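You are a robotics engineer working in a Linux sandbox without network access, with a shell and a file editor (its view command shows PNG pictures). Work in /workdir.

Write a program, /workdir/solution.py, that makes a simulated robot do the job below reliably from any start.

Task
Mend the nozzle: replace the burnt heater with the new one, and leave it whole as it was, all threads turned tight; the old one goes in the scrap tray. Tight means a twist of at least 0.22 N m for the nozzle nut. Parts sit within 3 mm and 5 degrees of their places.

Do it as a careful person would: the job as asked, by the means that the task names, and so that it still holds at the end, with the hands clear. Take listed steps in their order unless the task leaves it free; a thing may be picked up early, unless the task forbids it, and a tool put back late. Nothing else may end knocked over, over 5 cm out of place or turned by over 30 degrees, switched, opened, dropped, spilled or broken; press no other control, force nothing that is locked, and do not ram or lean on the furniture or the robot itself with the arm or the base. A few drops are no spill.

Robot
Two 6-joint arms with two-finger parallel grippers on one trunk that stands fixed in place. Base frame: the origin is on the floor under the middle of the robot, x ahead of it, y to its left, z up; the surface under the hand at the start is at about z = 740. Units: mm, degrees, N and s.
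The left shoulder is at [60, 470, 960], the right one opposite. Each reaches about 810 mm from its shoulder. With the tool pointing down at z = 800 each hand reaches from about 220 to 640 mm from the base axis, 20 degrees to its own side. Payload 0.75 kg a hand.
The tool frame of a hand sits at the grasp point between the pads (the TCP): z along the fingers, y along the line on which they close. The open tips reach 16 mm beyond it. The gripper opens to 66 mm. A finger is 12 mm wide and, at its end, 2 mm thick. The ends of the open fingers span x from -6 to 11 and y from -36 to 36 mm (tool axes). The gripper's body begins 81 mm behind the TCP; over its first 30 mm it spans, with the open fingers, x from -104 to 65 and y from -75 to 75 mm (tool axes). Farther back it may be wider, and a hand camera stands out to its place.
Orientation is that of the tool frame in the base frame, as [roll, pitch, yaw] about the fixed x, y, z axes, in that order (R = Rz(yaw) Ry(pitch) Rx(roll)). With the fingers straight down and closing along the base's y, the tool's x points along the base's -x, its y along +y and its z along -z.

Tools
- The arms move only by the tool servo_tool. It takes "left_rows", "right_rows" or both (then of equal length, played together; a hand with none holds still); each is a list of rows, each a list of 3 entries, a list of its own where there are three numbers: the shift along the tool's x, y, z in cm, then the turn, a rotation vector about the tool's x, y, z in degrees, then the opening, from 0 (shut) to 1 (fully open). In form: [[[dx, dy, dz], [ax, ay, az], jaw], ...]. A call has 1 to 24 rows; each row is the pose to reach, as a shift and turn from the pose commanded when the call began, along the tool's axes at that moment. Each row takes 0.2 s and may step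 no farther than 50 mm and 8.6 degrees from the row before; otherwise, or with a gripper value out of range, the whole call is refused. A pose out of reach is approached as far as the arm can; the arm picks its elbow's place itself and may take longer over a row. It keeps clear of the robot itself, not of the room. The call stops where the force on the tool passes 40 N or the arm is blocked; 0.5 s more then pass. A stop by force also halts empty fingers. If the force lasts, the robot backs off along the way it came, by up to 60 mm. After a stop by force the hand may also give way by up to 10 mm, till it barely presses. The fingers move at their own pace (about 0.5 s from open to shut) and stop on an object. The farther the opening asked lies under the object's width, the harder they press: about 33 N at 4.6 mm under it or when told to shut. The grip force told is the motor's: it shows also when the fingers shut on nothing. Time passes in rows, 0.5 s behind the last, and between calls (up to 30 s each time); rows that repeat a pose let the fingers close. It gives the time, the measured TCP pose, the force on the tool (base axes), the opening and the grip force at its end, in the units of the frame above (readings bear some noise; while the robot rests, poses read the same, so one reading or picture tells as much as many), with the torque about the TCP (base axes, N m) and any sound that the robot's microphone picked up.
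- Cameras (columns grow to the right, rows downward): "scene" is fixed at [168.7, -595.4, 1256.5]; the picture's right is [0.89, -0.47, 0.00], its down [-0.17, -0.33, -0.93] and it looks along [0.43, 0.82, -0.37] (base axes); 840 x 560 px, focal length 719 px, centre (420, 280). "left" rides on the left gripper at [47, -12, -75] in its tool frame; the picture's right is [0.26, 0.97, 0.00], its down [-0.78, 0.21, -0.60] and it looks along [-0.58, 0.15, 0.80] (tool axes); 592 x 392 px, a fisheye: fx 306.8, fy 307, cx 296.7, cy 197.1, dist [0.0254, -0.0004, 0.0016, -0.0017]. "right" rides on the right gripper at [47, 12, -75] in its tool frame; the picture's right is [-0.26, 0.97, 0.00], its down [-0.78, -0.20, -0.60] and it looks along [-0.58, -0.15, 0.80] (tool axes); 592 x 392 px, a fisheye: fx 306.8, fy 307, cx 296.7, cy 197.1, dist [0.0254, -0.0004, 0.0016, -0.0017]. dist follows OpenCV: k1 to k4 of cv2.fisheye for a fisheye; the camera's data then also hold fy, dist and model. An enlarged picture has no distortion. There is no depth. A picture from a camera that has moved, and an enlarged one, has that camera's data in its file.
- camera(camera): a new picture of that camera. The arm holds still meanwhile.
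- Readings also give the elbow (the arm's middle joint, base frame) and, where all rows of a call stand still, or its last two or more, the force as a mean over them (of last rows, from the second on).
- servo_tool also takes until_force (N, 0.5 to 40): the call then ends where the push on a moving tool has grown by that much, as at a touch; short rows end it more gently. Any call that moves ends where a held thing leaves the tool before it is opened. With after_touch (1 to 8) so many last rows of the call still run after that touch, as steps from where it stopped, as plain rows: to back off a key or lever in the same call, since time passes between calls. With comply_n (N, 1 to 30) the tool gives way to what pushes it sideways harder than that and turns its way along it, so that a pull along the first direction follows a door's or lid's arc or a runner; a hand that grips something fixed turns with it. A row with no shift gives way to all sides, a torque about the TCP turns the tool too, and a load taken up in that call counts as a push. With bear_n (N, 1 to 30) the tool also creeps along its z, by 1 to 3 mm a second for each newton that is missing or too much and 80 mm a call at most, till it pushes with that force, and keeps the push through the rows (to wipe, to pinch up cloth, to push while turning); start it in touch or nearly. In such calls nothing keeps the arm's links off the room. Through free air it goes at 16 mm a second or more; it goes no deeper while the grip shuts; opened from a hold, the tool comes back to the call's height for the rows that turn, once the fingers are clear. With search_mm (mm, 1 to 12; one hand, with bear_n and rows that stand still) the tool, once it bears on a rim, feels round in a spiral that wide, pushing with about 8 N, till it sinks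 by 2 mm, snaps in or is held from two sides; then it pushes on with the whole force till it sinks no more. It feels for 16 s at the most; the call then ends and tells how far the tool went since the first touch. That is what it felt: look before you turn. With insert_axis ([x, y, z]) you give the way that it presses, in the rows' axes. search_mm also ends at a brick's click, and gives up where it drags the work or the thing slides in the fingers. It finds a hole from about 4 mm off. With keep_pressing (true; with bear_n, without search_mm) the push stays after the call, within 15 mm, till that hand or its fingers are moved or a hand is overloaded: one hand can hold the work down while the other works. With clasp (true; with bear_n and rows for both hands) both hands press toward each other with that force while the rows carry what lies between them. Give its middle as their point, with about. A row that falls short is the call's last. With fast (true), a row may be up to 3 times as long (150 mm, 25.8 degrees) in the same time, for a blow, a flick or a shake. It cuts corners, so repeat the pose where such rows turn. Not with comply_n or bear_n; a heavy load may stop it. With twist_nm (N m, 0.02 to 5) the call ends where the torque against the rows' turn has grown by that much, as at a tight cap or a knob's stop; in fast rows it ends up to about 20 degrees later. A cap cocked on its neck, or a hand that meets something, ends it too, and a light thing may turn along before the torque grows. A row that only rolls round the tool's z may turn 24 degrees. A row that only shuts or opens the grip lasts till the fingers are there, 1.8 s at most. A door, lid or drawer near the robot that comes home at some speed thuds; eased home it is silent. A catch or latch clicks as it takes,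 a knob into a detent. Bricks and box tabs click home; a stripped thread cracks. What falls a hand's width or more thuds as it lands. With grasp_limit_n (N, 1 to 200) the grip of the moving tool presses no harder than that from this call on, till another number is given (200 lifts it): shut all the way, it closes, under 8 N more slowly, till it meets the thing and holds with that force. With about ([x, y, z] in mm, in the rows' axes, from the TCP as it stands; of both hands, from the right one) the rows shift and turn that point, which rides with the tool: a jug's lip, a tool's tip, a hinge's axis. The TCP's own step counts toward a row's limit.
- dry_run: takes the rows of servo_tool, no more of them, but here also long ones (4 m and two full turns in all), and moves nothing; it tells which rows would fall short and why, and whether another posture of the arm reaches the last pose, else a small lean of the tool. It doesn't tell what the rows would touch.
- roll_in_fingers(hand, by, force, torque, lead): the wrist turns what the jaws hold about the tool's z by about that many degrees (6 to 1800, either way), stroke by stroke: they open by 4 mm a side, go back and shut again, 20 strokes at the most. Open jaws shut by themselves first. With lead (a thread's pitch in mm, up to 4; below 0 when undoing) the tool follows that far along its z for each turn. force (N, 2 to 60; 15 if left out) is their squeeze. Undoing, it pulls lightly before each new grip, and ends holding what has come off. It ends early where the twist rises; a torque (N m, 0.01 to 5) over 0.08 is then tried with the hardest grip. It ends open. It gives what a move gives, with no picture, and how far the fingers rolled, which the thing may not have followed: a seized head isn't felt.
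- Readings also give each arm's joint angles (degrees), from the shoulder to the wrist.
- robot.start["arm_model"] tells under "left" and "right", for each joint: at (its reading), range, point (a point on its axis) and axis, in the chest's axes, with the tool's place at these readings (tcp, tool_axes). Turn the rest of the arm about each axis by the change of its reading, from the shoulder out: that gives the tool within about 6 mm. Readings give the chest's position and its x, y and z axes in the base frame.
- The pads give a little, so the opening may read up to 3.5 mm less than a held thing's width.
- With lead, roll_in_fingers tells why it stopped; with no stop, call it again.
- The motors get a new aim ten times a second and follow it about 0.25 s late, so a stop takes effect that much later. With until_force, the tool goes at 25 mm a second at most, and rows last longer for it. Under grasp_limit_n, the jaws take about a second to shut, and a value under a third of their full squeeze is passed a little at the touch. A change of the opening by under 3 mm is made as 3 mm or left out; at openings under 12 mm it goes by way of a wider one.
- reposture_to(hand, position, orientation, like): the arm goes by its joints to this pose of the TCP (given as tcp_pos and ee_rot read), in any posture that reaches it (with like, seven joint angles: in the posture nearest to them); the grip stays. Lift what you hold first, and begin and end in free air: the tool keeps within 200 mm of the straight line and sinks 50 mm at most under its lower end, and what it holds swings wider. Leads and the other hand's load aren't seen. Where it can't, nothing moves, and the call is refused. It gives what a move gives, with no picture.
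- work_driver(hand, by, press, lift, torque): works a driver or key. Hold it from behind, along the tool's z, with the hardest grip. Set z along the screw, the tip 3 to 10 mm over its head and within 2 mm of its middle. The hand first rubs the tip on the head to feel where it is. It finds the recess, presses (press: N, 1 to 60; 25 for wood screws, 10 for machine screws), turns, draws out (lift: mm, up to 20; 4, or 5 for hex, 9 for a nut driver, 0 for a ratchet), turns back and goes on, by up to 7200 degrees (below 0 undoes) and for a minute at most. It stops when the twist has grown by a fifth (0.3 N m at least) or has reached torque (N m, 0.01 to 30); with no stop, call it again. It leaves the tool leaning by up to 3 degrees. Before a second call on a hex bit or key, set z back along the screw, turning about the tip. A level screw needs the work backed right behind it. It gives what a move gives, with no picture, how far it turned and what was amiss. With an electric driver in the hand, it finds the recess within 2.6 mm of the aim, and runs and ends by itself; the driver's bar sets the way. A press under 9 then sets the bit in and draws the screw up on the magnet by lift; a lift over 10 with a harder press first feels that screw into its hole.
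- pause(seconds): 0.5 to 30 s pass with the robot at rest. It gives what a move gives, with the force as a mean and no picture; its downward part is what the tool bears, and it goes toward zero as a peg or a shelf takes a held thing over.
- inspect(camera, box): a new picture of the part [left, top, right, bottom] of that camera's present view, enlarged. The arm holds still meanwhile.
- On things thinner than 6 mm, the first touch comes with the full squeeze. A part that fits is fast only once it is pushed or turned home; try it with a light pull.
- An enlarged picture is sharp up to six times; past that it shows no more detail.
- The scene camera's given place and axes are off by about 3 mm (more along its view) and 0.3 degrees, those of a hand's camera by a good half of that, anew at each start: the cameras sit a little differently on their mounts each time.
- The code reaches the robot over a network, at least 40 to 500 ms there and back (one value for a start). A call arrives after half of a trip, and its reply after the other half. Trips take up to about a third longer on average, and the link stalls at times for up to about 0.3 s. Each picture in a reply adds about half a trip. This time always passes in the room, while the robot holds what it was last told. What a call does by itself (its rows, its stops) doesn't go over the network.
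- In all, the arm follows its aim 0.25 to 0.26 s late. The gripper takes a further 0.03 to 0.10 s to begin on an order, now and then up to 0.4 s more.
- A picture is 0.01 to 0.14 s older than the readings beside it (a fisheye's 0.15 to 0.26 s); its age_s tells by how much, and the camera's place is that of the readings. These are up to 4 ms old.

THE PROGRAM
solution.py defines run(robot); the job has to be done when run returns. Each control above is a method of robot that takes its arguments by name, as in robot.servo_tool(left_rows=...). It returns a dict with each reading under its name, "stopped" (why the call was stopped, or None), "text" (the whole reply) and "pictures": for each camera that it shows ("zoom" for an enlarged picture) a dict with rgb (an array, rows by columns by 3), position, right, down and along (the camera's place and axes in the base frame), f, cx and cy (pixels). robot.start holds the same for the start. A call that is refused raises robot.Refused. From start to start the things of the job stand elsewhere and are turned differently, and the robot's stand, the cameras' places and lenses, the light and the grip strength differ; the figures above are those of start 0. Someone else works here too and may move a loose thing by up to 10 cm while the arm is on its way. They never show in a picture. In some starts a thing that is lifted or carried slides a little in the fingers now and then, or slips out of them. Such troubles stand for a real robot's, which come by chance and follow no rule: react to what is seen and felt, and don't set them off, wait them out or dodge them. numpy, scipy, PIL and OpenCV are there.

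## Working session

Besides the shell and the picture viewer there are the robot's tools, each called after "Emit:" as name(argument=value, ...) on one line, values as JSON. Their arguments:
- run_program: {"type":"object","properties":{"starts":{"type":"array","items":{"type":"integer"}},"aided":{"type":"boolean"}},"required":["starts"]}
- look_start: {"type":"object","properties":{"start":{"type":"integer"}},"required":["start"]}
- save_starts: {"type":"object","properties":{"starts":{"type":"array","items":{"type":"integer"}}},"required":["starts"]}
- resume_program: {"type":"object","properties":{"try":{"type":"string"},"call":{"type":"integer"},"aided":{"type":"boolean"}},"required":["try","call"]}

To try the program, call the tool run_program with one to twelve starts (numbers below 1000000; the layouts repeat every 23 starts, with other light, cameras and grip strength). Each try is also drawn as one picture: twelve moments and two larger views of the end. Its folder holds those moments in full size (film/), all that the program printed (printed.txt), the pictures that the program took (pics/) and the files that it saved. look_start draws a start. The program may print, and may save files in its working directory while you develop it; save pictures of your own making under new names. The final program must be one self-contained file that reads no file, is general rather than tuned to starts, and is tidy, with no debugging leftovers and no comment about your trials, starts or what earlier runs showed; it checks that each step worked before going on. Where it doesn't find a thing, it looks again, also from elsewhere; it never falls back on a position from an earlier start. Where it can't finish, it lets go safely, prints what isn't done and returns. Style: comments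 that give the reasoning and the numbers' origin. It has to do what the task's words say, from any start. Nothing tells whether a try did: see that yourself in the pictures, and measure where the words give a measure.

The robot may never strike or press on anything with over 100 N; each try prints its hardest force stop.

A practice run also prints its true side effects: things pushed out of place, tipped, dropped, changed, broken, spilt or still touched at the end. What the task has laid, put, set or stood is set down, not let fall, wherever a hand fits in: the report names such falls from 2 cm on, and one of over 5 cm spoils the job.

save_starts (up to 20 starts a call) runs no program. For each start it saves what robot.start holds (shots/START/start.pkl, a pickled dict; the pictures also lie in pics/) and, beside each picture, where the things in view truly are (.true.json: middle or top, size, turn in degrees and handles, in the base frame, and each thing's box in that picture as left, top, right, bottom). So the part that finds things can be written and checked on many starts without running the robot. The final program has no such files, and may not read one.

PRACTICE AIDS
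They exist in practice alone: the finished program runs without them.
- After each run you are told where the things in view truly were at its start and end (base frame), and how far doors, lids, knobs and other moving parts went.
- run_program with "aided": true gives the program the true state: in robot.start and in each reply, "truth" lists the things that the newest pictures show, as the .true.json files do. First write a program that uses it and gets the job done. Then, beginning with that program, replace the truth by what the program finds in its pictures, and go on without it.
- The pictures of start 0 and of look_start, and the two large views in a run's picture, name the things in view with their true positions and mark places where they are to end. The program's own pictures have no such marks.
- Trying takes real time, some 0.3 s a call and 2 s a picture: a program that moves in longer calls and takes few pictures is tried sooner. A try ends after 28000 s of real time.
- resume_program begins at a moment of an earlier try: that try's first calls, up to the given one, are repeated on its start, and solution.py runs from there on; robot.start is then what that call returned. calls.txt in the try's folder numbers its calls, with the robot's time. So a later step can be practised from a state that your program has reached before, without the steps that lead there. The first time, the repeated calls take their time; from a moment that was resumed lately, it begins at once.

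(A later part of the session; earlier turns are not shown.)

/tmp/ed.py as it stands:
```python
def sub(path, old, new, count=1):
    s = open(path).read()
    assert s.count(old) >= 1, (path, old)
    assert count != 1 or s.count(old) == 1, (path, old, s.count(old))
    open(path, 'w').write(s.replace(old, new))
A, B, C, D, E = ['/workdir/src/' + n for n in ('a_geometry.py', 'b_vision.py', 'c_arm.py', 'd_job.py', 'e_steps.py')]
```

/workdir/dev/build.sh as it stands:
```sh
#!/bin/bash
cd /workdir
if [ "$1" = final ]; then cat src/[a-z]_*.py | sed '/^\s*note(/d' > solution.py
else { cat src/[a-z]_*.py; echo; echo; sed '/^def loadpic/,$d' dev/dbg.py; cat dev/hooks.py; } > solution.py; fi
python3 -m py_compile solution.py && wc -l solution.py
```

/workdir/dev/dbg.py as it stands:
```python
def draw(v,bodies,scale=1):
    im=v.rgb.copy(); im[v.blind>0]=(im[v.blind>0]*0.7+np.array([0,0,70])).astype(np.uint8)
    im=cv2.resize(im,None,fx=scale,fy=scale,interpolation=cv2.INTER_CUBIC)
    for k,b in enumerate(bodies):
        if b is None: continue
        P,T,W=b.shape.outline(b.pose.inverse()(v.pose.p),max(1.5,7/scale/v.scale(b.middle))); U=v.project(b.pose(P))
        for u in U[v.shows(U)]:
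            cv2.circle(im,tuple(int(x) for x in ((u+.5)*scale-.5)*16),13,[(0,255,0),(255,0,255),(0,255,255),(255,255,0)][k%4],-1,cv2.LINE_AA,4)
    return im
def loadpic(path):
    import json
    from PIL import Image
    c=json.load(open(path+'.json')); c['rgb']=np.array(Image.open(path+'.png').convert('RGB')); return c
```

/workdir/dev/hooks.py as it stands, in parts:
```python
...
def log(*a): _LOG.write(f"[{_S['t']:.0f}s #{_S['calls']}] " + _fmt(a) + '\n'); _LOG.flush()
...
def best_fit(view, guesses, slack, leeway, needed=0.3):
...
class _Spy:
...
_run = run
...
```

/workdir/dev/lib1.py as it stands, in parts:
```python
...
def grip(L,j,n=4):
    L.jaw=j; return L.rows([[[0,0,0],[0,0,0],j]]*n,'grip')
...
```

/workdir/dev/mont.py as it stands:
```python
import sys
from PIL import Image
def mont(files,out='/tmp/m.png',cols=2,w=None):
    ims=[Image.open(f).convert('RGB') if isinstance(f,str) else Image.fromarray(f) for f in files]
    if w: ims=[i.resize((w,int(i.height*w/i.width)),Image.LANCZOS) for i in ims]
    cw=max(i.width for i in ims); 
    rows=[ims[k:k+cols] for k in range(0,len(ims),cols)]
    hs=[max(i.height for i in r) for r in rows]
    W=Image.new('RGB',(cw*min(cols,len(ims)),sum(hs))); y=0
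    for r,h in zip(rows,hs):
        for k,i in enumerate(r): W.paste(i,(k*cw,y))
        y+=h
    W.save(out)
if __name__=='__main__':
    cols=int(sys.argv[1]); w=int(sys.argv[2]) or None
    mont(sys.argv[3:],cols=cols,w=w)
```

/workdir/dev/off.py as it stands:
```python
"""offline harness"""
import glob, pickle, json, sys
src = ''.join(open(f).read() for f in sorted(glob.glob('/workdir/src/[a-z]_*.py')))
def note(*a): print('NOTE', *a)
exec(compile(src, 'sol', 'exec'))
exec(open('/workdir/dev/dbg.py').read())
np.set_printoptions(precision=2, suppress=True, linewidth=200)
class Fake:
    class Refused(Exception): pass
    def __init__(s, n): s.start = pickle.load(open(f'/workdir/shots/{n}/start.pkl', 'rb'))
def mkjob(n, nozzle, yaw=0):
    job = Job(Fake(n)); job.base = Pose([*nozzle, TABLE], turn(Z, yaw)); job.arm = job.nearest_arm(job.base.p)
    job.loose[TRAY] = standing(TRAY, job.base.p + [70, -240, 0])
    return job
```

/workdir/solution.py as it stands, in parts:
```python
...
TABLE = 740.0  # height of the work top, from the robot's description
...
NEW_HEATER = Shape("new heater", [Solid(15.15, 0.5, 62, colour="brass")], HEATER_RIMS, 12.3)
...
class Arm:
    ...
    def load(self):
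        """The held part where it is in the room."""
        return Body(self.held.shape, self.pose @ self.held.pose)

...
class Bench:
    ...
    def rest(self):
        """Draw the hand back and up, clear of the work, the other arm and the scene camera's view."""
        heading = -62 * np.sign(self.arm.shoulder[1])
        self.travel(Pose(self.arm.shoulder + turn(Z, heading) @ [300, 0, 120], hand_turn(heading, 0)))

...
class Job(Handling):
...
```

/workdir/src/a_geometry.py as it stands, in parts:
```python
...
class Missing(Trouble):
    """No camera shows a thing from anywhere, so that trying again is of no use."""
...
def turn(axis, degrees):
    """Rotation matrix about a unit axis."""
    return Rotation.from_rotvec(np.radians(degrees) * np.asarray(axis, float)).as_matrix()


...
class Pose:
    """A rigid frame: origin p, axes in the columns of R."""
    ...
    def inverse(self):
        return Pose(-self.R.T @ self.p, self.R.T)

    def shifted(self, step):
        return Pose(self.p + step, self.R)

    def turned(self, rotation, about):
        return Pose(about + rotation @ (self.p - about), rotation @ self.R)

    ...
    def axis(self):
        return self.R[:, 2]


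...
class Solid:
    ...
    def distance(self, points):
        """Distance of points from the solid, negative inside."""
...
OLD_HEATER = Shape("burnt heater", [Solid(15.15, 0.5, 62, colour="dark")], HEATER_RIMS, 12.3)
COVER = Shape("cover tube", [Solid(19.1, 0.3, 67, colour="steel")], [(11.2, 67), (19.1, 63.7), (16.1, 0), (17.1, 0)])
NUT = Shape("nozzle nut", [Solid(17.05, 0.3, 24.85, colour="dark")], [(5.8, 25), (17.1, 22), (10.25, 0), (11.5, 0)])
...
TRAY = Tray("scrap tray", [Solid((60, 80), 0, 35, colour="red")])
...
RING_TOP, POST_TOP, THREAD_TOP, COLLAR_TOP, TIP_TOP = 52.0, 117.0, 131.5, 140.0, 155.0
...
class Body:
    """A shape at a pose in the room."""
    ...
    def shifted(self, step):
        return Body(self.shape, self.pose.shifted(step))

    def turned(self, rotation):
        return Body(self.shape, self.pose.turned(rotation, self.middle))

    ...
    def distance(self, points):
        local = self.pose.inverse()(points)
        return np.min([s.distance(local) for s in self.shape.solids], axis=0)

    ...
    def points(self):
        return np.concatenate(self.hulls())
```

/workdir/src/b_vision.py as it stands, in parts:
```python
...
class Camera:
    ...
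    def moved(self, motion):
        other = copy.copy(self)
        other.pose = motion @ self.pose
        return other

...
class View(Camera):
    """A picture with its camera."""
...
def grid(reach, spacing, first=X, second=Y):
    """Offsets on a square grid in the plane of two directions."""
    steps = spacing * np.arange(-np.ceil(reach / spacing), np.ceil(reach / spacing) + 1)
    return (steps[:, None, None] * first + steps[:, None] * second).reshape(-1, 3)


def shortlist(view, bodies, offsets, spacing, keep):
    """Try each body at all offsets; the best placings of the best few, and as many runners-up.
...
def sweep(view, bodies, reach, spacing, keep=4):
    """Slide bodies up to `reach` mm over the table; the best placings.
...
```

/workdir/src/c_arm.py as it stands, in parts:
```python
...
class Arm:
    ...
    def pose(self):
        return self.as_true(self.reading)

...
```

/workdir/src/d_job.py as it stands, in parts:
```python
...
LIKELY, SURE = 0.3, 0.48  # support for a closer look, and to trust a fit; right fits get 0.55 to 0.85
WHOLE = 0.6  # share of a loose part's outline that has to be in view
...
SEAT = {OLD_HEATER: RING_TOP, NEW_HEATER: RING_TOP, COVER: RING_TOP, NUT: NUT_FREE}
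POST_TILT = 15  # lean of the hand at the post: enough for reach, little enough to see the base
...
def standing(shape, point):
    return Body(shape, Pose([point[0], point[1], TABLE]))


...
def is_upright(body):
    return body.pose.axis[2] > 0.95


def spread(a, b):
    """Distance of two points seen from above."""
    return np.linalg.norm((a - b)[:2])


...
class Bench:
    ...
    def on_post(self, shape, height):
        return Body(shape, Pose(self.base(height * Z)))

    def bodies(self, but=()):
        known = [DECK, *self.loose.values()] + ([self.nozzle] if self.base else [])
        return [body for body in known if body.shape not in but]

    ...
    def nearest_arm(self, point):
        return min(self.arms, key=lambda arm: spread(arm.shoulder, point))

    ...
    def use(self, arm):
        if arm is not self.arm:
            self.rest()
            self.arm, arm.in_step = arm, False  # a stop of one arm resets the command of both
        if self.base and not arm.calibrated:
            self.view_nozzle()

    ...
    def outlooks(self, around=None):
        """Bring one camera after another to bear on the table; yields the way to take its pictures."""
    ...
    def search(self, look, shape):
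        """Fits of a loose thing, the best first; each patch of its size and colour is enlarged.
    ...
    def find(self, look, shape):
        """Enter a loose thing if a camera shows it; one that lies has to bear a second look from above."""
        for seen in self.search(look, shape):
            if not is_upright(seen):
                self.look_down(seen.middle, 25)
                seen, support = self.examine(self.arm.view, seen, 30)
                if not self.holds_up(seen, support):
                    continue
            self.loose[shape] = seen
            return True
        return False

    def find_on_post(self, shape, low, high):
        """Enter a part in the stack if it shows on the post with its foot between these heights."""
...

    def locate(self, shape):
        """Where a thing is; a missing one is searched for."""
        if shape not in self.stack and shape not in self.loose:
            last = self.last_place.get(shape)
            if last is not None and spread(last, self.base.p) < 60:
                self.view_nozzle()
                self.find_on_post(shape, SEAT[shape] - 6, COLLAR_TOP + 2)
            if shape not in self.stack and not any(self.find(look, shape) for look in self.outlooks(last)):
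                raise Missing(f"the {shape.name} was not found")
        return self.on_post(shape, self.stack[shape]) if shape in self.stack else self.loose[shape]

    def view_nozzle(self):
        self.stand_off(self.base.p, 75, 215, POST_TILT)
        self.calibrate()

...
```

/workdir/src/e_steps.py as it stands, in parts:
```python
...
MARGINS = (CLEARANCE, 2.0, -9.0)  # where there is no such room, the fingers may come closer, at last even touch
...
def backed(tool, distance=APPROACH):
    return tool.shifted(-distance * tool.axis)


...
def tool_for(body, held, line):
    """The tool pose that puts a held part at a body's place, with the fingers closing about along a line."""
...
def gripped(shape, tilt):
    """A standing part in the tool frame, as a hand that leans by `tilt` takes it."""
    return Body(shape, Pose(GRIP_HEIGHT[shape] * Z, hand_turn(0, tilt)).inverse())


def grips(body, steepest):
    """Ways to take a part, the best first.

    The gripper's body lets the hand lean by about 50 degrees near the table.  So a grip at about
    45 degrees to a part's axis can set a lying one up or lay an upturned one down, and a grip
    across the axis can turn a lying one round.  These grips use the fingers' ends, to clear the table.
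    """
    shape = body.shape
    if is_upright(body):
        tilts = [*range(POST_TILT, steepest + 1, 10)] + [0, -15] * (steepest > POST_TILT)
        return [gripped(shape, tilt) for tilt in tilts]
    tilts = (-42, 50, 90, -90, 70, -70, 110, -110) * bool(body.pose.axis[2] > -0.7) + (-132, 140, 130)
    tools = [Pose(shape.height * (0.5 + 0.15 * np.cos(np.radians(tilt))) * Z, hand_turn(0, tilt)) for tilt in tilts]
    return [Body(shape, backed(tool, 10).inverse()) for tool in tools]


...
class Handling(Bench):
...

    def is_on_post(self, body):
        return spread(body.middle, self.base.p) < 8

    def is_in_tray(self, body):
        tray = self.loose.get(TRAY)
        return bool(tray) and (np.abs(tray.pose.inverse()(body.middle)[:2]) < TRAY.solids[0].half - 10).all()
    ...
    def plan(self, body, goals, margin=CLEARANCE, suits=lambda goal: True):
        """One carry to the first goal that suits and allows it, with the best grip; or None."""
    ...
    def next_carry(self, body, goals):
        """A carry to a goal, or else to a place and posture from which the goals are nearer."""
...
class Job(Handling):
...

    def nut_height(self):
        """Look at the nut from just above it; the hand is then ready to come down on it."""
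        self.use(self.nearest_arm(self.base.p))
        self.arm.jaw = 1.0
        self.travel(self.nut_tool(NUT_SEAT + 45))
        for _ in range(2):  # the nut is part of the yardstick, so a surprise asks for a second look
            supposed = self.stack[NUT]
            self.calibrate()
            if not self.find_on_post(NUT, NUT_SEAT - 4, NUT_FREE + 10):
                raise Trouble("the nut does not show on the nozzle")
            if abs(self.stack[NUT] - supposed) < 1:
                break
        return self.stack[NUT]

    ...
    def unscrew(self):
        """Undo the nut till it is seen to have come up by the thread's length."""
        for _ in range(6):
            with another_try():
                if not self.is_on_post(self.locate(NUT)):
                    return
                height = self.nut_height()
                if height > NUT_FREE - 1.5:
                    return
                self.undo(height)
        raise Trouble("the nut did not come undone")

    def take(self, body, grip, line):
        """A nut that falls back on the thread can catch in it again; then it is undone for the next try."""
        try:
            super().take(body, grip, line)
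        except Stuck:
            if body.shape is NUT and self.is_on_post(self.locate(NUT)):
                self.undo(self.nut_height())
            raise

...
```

```bash
cd /workdir; cat > /tmp/e4.py <<'EOF'
exec(open('/tmp/ed.py').read())
sub(D, '''        """Enter a loose thing if a camera shows it; one that lies has to bear a second look from above."""
        for seen in self.search(look, shape):
            if not is_upright(seen):
''', '''        """Enter a loose thing if a camera shows it; a part has to bear a second look from above."""
        for seen in self.search(look, shape):
            if shape is not TRAY:
''')
sub(D, '''    def locate(self, shape):
''', '''    def find_askew(self, shape):
        """Enter a part among the loose ones if it has fallen on the tip and hangs there askew."""
        upright, tip = self.on_post(shape, TIP_TOP - 10).pose, self.base(TIP_TOP * Z)
        hung = [Body(shape, upright.turned(turn(turn(Z, way) @ X, lean), tip))
                for lean in (12, 24, 36, 48, 60) for way in range(0, 360, 20)]
        view = self.arm.view(np.concatenate([body.points() for body in hung]), 6)
        seen, support = best_fit(view, shortlist(view, hung, grid(9, 1.5), 1.5, 6), 1.5, (8, 15), WHOLE)
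        note("askew", shape.name, support)
        if support > SURE and seen.distance(tip[None])[0] < 2:
            self.loose[shape] = seen
        return shape in self.loose

    def find_at_nozzle(self, shape):
        self.view_nozzle()
        return self.find_on_post(shape, SEAT[shape] - 6, COLLAR_TOP + 2) or self.find_askew(shape)

    def locate(self, shape):
''')
sub(D, '''            if last is not None and spread(last, self.base.p) < 60:
                self.view_nozzle()
                self.find_on_post(shape, SEAT[shape] - 6, COLLAR_TOP + 2)
            if shape not in self.stack and not any(self.find(look, shape) for look in self.outlooks(last)):
''', '''            at_nozzle = last is not None and spread(last, self.base.p) < 60 and self.find_at_nozzle(shape)
            if not at_nozzle and not any(self.find(look, shape) for look in self.outlooks(last)):
''')
sub(E, "        return spread(body.middle, self.base.p) < 8\n", "        return spread(body.pose.p, self.base.p) < 15  # the neck keeps any other part 25 mm off\n")
sub(E, '''    if is_upright(body):
        tilts = [*range''', '''    if body.pose.axis[2] > 0.45:  # standing, or askew on the tip
        tilts = [*range''')
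sub(E, '''                if not self.is_on_post(self.locate(NUT)):
                    return
''', '''                if not self.nut_is_on():
                    return
''')
sub(E, "            if body.shape is NUT and self.is_on_post(self.locate(NUT)):\n", "            if body.shape is NUT and self.nut_is_on():\n")
sub(E, '''    def nut_height(self):
''', '''    def nut_is_on(self):
        self.locate(NUT)
        return NUT in self.stack

    def nut_height(self):
''')
EOF
python3 /tmp/e4.py; cat > /tmp/t7.py <<'EOF'
exec(open('/workdir/dev/off.py').read())
import time
from PIL import Image
P='/workdir/runs/027_start20/pics/'
job=mkjob(0,(540,150),0); job.stack.pop(NUT)
v=View(loadpic(P+'113_zoom'))
noz=job.nozzle
variants=[noz.shifted(z*Z).turned(turn(Z,a)) for z in (-14,0,14) for a in (-4,0,4)]
g=sweep(v,[noz,*variants],40,4,5)
seen,s=best_fit(v,g,4,(20,8)); print(s,seen.pose.p)
corr=noz.pose@seen.pose.inverse()
ims=[draw(v,[seen])]
for name in ('113_zoom','114_zoom'):
    v2=View(loadpic(P+name)).moved(corr)
    job.arm.view=lambda *a: v2
    job.loose.pop(NUT,None); t=time.time()
    print(job.find_askew(NUT), time.time()-t)
    b=job.loose.get(NUT)
    if b:
        print(b.pose.p-job.base.p, b.pose.axis, b.distance(job.base(TIP_TOP*Z)[None]))
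    ims.append(draw(v2,[b]))
sys.path.insert(0,'/workdir/dev'); from mont import mont
mont(ims,cols=3,w=450)
job.loose[NUT]=b
goals=[standing(NUT,[440,260])]
c=job.plan(b,goals); print(c and (c.arm.side,c.grip.pose.axis,c.line, tool_for(c.body,c.grip,c.line).axis))
# coverage of the planner
tip=job.base(TIP_TOP*Z)
for nz in ((540,150),(490,100),(490,200),(490,-100),(490,-150)):
  job=mkjob(0,nz,0); tip=job.base(TIP_TOP*Z)
  for shape in (NUT,COVER,OLD_HEATER):
    out=''
    for lean in (15,30,45,60):
        for way in range(0,360,45):
            b=Body(shape,job.on_post(shape,TIP_TOP-10).pose.turned(turn(turn(Z,way)@Y,lean),tip))
            yard=job.yard(job.arm)
            goals=[standing(shape,yard+o) for o in grid(50,50)]
            r=next((k for k,m in enumerate(MARGINS) if job.plan(b,goals,m)),'-')
            out+=str(r)
        out+=' '
    print(nz,shape.name,out)
EOF
timeout 550 python3 /tmp/t7.py
```

```text
0.7323802802255913 [541.19 139.04 745.53]
NOTE askew nozzle nut 0.42415319547771435
False 1.6103785037994385
NOTE askew nozzle nut 0.4713219106267421
False 2.2658138275146484Traceback (most recent call last):
  File "/tmp/t7.py", line 26, in <module>
    c=job.plan(b,goals); print(c and (c.arm.side,c.grip.pose.axis,c.line, tool_for(c.body,c.grip,c.line).axis))
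  File "sol", line 1429, in plan
AttributeError: 'NoneType' object has no attribute 'shape'
```

View /tmp/m.png

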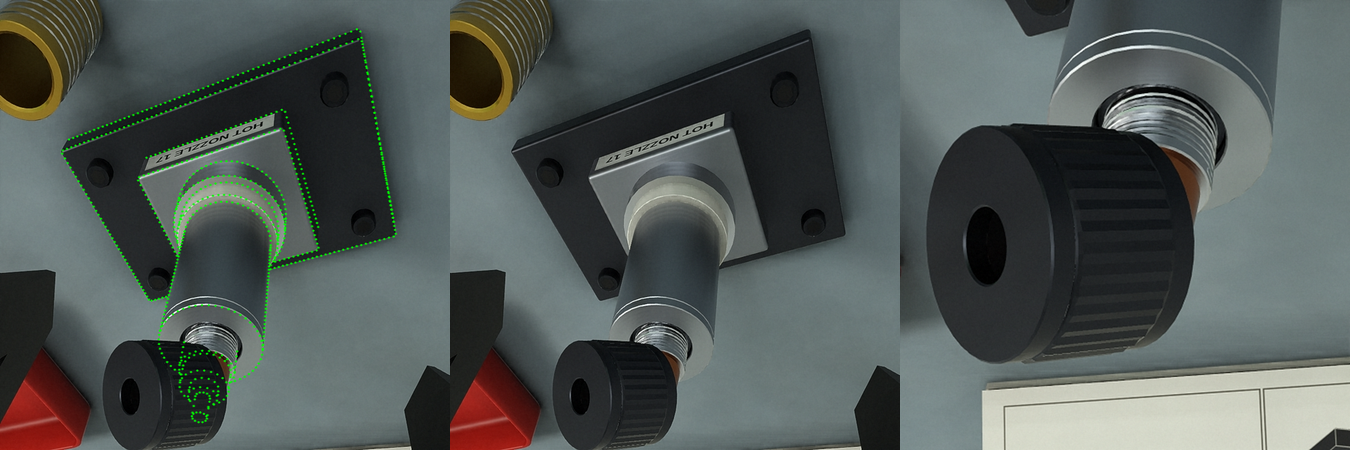

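```bash
cd /workdir; cat > /tmp/t8.py <<'EOF'
exec(open('/tmp/t7.py').read().split("for name in")[0])
sys.path.insert(0,'/workdir/dev'); from mont import mont
v2=View(loadpic(P+'114_zoom')).moved(corr)
tip=job.base(TIP_TOP*Z); ims=[]
for foot,reach,sp,leans,step in ((10,9,1.5,(12,24,36,48,60),20),(5,12,1.5,(12,24,36,48,60),20),(5,12,2,(15,30,45,60),30),(2,12,2,(15,30,45,60),30)):
    upright=job.on_post(NUT,TIP_TOP-foot).pose
    hung=[Body(NUT, upright.turned(turn(turn(Z, way) @ X, lean), tip)) for lean in leans for way in range(0, 360, step)]
    t=time.time()
    g=shortlist(v2,hung,grid(reach,sp),sp,6)
    seen,s=best_fit(v2,g,sp,(8,15),WHOLE)
    print(s,seen.pose.p-job.base.p,seen.pose.axis,seen.pose.inverse()(tip),time.time()-t)
    ims.append(draw(v2,[seen]))
mont(ims,cols=4,w=380)
EOF
timeout 550 python3 /tmp/t8.py
```

```text
0.7323802802255913 [541.19 139.04 745.53]
0.4713219106267421 [-10.18  -5.97 144.5 ] [ 0.61 -0.09  0.79] [ 1.9   7.2  13.93] 2.204948902130127
0.6617914531782013 [ -2.56  -1.89 144.55] [-0.69 -0.49  0.53] [8.84 5.74 2.84] 1.5900990962982178
0.6621571942249548 [ -2.59  -1.87 144.57] [-0.69 -0.49  0.53] [8.86 5.71 2.82] 1.3674054145812988
0.663589856745936 [ -2.59  -1.87 144.57] [-0.69 -0.49  0.53] [8.86 5.71 2.82] 1.3017339706420898
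```

View /tmp/m.png

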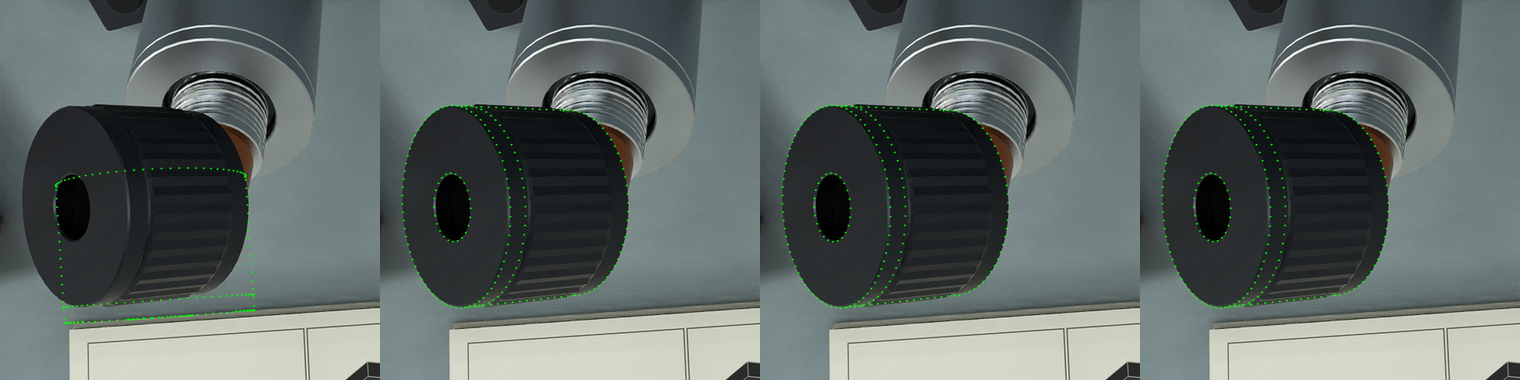

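```bash
cd /workdir; cat > /tmp/e5.py <<'EOF'
exec(open('/tmp/ed.py').read())
s=open(D).read()
a=s.index("    def find_askew"); b=s.index("    def view_nozzle")
s=s[:a]+'''    def find_upright(self, shape):
        """Enter a part in the stack if it has slid down the post, however far."""
        self.view_nozzle()
        return self.find_on_post(shape, SEAT[shape] - 6, COLLAR_TOP + 2)

    def find_askew(self, shape):
        """Enter a part among the loose ones if it has fallen on the tip and hangs there like a hat on a peg."""
        self.use(self.nearest_arm(self.base.p))
        self.view_nozzle()
        hung = [Body(shape, Pose(self.base((COLLAR_TOP + z) * Z), turn(Z, way) @ turn(Y, lean)))
                for z in (-4, 3, 10) for lean in range(15, 76, 15) for way in range(0, 360, 30)]
        view = self.arm.view(np.concatenate([body.points() for body in hung]), 6)
        seen, support = best_fit(view, shortlist(view, hung, grid(8, 2), 2, 8), 2, (8, 15), WHOLE)
        note("askew", shape.name, support)
        if support > SURE and self.is_on_post(seen):
            self.loose[shape] = seen
        return shape in self.loose

    def locate(self, shape):
        """Where a thing is; a missing one is searched for, in the likeliest places first."""
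        if shape not in self.stack and shape not in self.loose:
            last = self.last_place.get(shape)
            at_nozzle = last is not None and spread(last, self.base.p) < 60
            if not (at_nozzle and self.find_upright(shape)
                    or any(self.find(look, shape) for look in self.outlooks(last))
                    or at_nozzle and self.find_askew(shape)):
                raise Missing(f"the {shape.name} was not found")
        return self.on_post(shape, self.stack[shape]) if shape in self.stack else self.loose[shape]

'''+s[b:]
open(D,'w').write(s)
sub(E, '''    def is_on_post(self, body):
        return spread(body.pose.p, self.base.p) < 15  # the neck keeps any other part 25 mm off

''', '')
sub(D, '''    def bodies(self, but=()):
''', '''    def is_on_post(self, body):
        return spread(body.pose.p, self.base.p) < 15  # the neck keeps any other part 25 mm off

    def bodies(self, but=()):
''')
sub(E, '''    if body.pose.axis[2] > 0.45:  # standing, or askew on the tip
        tilts = [*range(POST_TILT, steepest + 1, 10)] + [0, -15] * (steepest > POST_TILT)
        return [gripped(shape, tilt) for tilt in tilts]
''', '''    tilts = [*range(POST_TILT, steepest + 1, 10)] + [0, -15] * (steepest > POST_TILT)
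    from_top = [gripped(shape, tilt) for tilt in tilts if body.pose.axis[2] > 0.4]
    if is_upright(body):
        return from_top
''')
sub(E, "    return [Body(shape, backed(tool, 10).inverse()) for tool in tools]\n", "    return from_top + [Body(shape, backed(tool, 10).inverse()) for tool in tools]\n")
EOF
python3 /tmp/e5.py; cat > /tmp/t9.py <<'EOF'
exec(open('/tmp/t7.py').read().split("for name in")[0])
job.use=lambda a: None; job.view_nozzle=lambda: None
for name in ('113_zoom','114_zoom'):
    v2=View(loadpic(P+name)).moved(corr)
    job.arm.view=lambda *a: v2
    job.loose.pop(NUT,None); t=time.time()
    print(job.find_askew(NUT), time.time()-t)
    b=job.loose.get(NUT)
    if b: print(b.pose.p-job.base.p, b.pose.axis)
goals=[standing(NUT,[440,260])]
c=job.plan(b,goals); print(c and (c.arm.side,c.grip.pose.axis,c.line, tool_for(c.body,c.grip,c.line).axis))
for nz in ((540,150),(490,100),(490,-150)):
  job=mkjob(0,nz,0)
  for shape in (NUT,OLD_HEATER):
    out=''
    for lean in (20,40,58,70):
        for way in range(0,360,45):
            b=Body(shape,Pose(job.base(144*Z),turn(Z,way)@turn(Y,lean)))
            yard=job.yard(job.arm)
            goals=[standing(shape,yard+o) for o in grid(50,50)[::2]]
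            r=next((k for k,m in enumerate(MARGINS) if job.plan(b,goals,m)),'-')
            out+=str(r)
        out+=' '
    print(nz,shape.name,out)
EOF
timeout 570 python3 /tmp/t9.py
```

```text
0.7323802802255913 [541.19 139.04 745.53]
NOTE askew nozzle nut 0.6434654969297341
True 1.5149486064910889
[ -2.47  -1.93 144.45] [-0.69 -0.49  0.53]
NOTE askew nozzle nut 0.6563828450625488
True 1.6794030666351318
[ -2.57  -1.88 144.56] [-0.69 -0.49  0.53]
('left', array([-0.26,  0.  , -0.97]), array([ 0.58, -0.82,  0.  ]), array([ 0.56,  0.39, -0.73]))
(540, 150) nozzle nut 00000000 01000100 -00000-- -00000-- 
(540, 150) burnt heater 00000000 0000000- 0000000- 00000001 
(490, 100) nozzle nut 01000000 01000200 -00000-- -00000-- 
(490, 100) burnt heater 00000000 00000000 0000000- 0000000- 
(490, -150) nozzle nut 00000000 00010001 1-000000 ---00000 
(490, -150) burnt heater 00000000 00000000 0-000000 0-000000 
```

```bash
cd /workdir; cat > /tmp/t10.py <<'EOF'
exec(open('/workdir/dev/off.py').read())
import time
for nz in ((540,150),(490,-150)):
  job=mkjob(0,nz,0); job.stack.pop(NUT)
  job.chart_table=lambda a: None
  def spots(shape, middle):
        places = middle + grid(200, 25)
        room = np.min([body.distance(places + 5 * Z) for body in job.bodies([shape])], axis=0)
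        return sorted(places[room>70], key=lambda p: spread(p,middle))[:30]
  job.spots=spots
  for shape in (NUT,):
    out=''; t=time.time()
    for lean in (58,70):
        for way in (0,45,270,315):
            b=Body(shape,Pose(job.base(144*Z),turn(Z,way)@turn(Y,lean)))
            try:
                c=job.next_carry(b,[standing(shape,p) for p in spots(shape,job.yard(job.arm))[:15]])
                out+=' %s%d%s'%(c.arm.side[0],np.degrees(np.arccos(-c.grip.pose.axis[2])),'u' if is_upright(c.goal) else 'l')
            except Trouble as e: out+=' -'
        out+=' |'
    print(nz,shape.name,out,time.time()-t)
EOF
timeout 570 python3 /tmp/t10.py
```

```text
(540, 150) nozzle nut  l89l l42u l89l l89l | l89l l50u l89l l89l | 13.350664854049683
(490, -150) nozzle nut  r89l r89l r15u r24u | r89l r89l r42u r42u | 10.946963548660278
```

```bash
cd /workdir; grep -l "shots\|start.pkl" dev/e*.py; head -40 dev/e14.py; sed -n 66,82p runs/027_start20/calls.txt | cut -c1-160
```

```text
def _run(robot):
    job = Job(robot); job.survey()
    job.clutter = Clutter()
    for arm in sorted(job.arms, key=lambda arm: arm is not job.arm):
        job.use(arm)
        for y in (-90, -270): job.chart(np.array([400, arm.shoulder[1] + y * np.sign(arm.shoulder[1]), TABLE]))
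    job.spots(NEW_HEATER, job.yard(job.nearest_arm(job.base.p))); job.spots(NEW_HEATER, job.base.p * [1, 0.3, 1] - 130 * X)
    job.rest()
66 163.0 s servo_tool
67 165.0 s servo_tool
68 166.7 s servo_tool
69 168.1 s servo_tool
70 168.2 s inspect
71 171.8 s inspect
72 177.4 s servo_tool
73 177.5 s camera
74 181.5 s servo_tool
75 181.7 s inspect
76 188.9 s servo_tool
77 190.6 s servo_tool
78 192.7 s servo_tool
79 194.3 s servo_tool
80 194.4 s inspect
81 199.0 s servo_tool
82 199.8 s servo_tool
```

```bash
cd /workdir; sed -n 82,90p runs/027_start20/calls.txt | cut -c1-160; grep -l "resume\|Fake\|class Start\|robot.start =" dev/e*.py; head -30 dev/e12.py
```

```text
82 199.8 s servo_tool
83 201.3 s servo_tool
84 203.7 s servo_tool
85 205.0 s servo_tool
86 205.8 s reposture_to
87 208.5 s servo_tool
88 208.8 s inspect
89 212.6 s inspect
90 217.3 s servo_tool


def _run(robot):
    job = Job(robot)
    for job.arm in sorted(job.arms, key=lambda arm: abs(arm.pose.p[1])): job.rest()
    arm = job.arm = job.arms[1]
    def test(name):
        for g in (Pose([330, -200, 900], hand_turn(40, 0)), Pose([400, -200, 850], hand_turn(40, 10)), Pose([400, -200, 820], hand_turn(40, 10)), Pose([330, -200, 900], hand_turn(40, 0))):
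            arm.move(g); print(name, 'miss', g.p - arm.pose.p, rotvec(g.R @ arm.pose.R.T))
    def repo(pose):
        r = robot.reposture_to(hand='right', position=pose.p.tolist(), orientation=Rotation.from_matrix(pose.R).as_euler('xyz', degrees=True).tolist())
        arm.note(r); print('asked', pose.p, 'got', arm.reading.p, r['stopped'], [l for l in r['text'].split('\n') if ':' not in l[:22]]); arm.command = pose
    test('plain')
    repo(Pose([360, -200, 960], hand_turn(40, 0))); test('repo')
    repo(Pose([360, -200, 860], hand_turn(40, 0))); test('repo down')
    arm.move(Pose([170, -150, 800], hand_turn(70, 0)))
    repo(arm.reading.shifted([20, 0, 60])); test('short, repo')
    arm.move(Pose([170, -150, 800], hand_turn(70, 0)))
    r = robot.servo_tool(right_rows=[[[0, 0, -k * .4], [0, 0, 0], 1.0] for k in range(1, 10)], until_force=0.5); print(r['stopped']); arm.note(r); arm.command = arm.reading
    test('force')
```

```bash
cd /workdir; python3 - <<'EOF'
import pickle
s=pickle.load(open('shots/0/start.pkl','rb'))
print({k:s['arm_model'][k]['point'][1] for k in ('left','right')}, s['chest position'])
EOF
cat > dev/e15.py <<'EOF'


class _Resumed:
    def __init__(s, robot):
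        s._r = robot
        pics = {c: robot.camera(camera=c)['pictures'][c] for c in ('scene', 'left', 'right')}
        model = {'left': {'point': [0, [60, 470, 0]]}, 'right': {'point': [0, [60, -470, 0]]}}
        s.start = {'chest position': [0, 0, 960], 'arm_model': model, **robot.start, **robot.pause(seconds=0.5), 'pictures': pics}
    def __getattr__(s, k): return getattr(s._r, k)
def _survey(self):
    self.arm = self.arms[0]; self.rest()
    self.base = Pose([540, 150, TABLE])
    for shape in (TRAY, NEW_HEATER):
        self.loose.update({shape: seen for seen in self.search(self.scene, shape)[:1] if is_upright(seen)})
    self.use(self.arm); self.stack.pop(NUT); self.last_place[NUT] = self.base(160 * Z)
Job.survey = _survey
Job.unscrew = lambda self: None
def run(robot):
    _run(_Spy(_Resumed(robot))); log('END')
EOF
dev/build.sh; cat dev/e15.py >> solution.py
```

```text
{'left': [60.0, 470.0, 0.0], 'right': [60.0, -470.0, 0.0]} [-0.0, -0.1, 959.9]
1929 solution.py
```

Emit:
resume_program(try="027_start20", call=85, aided=true)

```text
start 20: the program ran to its end; ended at 1367 s after 525 calls; force stops 0; side effects: none; picture: runs/028_start20/film.png
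truly, at the start (base frame, mm): insulating ring middle [540.0, 150.0, 787.0], turned -90.0 degrees; new heater middle [453.0, 108.0, 771.0], turned 4.0 degrees; cover tube middle [540.0, 150.0, 825.0], turned -90.0 degrees; copper tip middle [540.0, 150.0, 877.0], turned -90.0 degrees; nozzle nut middle [540.0, 150.0, 872.0], turned -90.0 degrees; scrap top [610.0, -90.0, 744.0], turned -90.0 degrees; geared core middle [410.0, 530.0, 780.0], turned -81.0 degrees; scrap tray middle [610.0, -90.0, 757.0], turned -90.0 degrees
truly, at the end (base frame, mm): insulating ring middle [540.0, 150.0, 787.0], turned -90.0 degrees; new heater middle [540.0, 150.0, 823.0], turned -89.0 degrees; cover tube middle [541.0, 150.0, 825.0], turned -89.0 degrees; copper tip middle [540.0, 150.0, 877.0], turned -88.0 degrees; nozzle nut middle [540.0, 150.0, 872.0], turned -15.0 degrees; scrap top [610.0, -90.0, 744.0], turned -90.0 degrees
Trying again, since the right arm did not get there (stopped in row 7 (right hand): the held thing left the tool; the commanded pose is now the measured one).
Done: the heater is replaced and the nut is tight.
```

```bash
cd /workdir; grep "NOTE" runs/028_start20/log.txt | grep -v "peck\|stroke\|tighten\|grip" | cut -c1-200; python3 dev/mont.py 4 400 runs/028_start20/film/*.png
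```

```text
[243s #14] NOTE on post nozzle nut None
[579s #176] NOTE askew nozzle nut 0.65
[612s #190] NOTE bring nozzle nut left tilt 15.00 from [528.47 141.89 892.41] [-0.69 -0.49  0.53] to [415.21 233.23 752.5 ] [0. 0. 1.]
[673s #214] NOTE bring cover tube left tilt 15.00 from [540.  150.  825.5] [0. 0. 1.] to [340.21 183.23 773.5 ] [0. 0. 1.]
[726s #234] NOTE bring burnt heater left tilt 15.00 from [540. 150. 823.] [0. 0. 1.] to [340.21  83.23 771.  ] [0. 0. 1.]
[768s #250] NOTE bring burnt heater right tilt 25.00 from [339.44  82.84 772.29] [-0.01  0.    1.  ] to [605.29 -96.25 775.  ] [0. 0. 1.]
[799s #263] NOTE TROUBLE the right arm did not get there (stopped in row 7 (right hand): the held thing left the tool; the commanded pose is now the measured one)
[856s #294] NOTE bring burnt heater right tilt 50.00 from [338.13  45.61 756.32] [ 0.13  0.99 -0.02] to [605.34 -64.25 775.  ] [0. 0. 1.]
[934s #328] NOTE bring new heater left tilt 25.00 from [455.56 113.86 760.98] [ 0.01 -0.01  1.  ] to [440.21 333.23 771.  ] [0. 0. 1.]
[986s #351] NOTE bring new heater left tilt 15.00 from [441.39 332.5  770.67] [-0.   -0.02  1.  ] to [540. 150. 823.] [0. 0. 1.]
[1048s #378] NOTE seat -0.67
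[1054s #384] NOTE on post new heater 52.50
[1054s #384] NOTE bring cover tube left tilt 15.00 from [341.12 182.31 773.78] [-0. -0.  1.] to [540.  150.  825.5] [0. 0. 1.]
[1132s #416] NOTE seat -0.35
[1138s #422] NOTE on post cover tube 51.74
[1138s #422] NOTE bring nozzle nut left tilt 15.00 from [417.5  232.63 761.43] [-0.01 -0.    1.  ] to [540.  150.  877.5] [0. 0. 1.]
[1206s #449] NOTE seat -0.66
[1212s #455] NOTE on post nozzle nut 124.41
[1222s #458] NOTE on post nozzle nut 125.12
[1355s #518] NOTE on post nozzle nut 119.18
```

View /workdir/runs/028_start20/film.png

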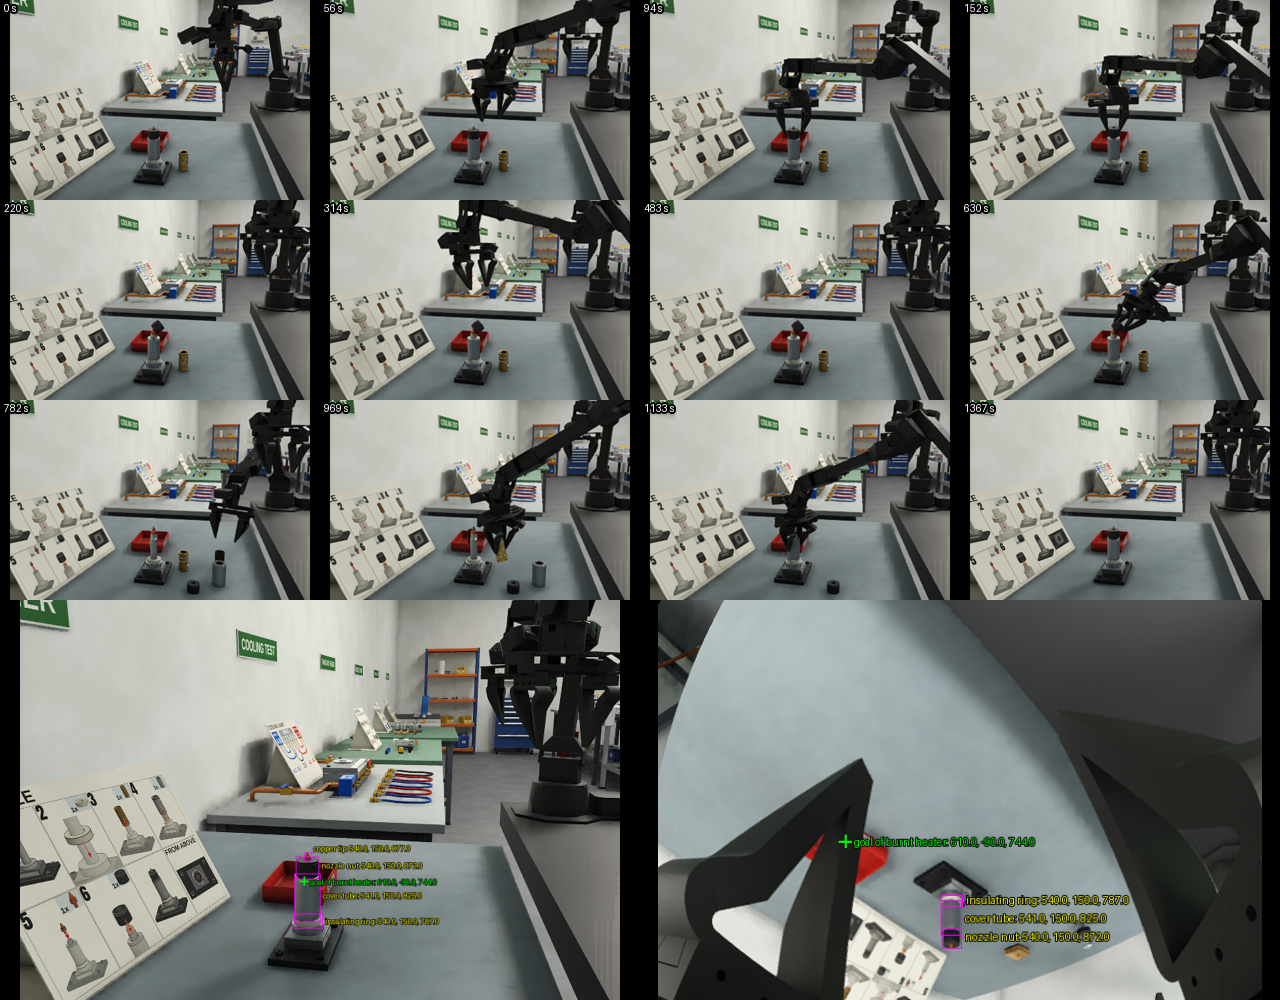

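```bash
cd /workdir; grep "fit f.*\(burnt heater\|scrap tray\)" runs/028_start20/log.txt | tail -2 | cut -c1-160; dev/build.sh
```

```text
[919s #322] fit f192 sight<examine burnt heater 0.65 [599.53 -82.56 742.71] axis [ 0.8  -0.88] share 1.00
[919s #323] fit f193 sight<examine scrap tray 0.72 [610.73 -83.9  736.96] axis [ 0.48 -0.31] share 0.90
1929 solution.py
```

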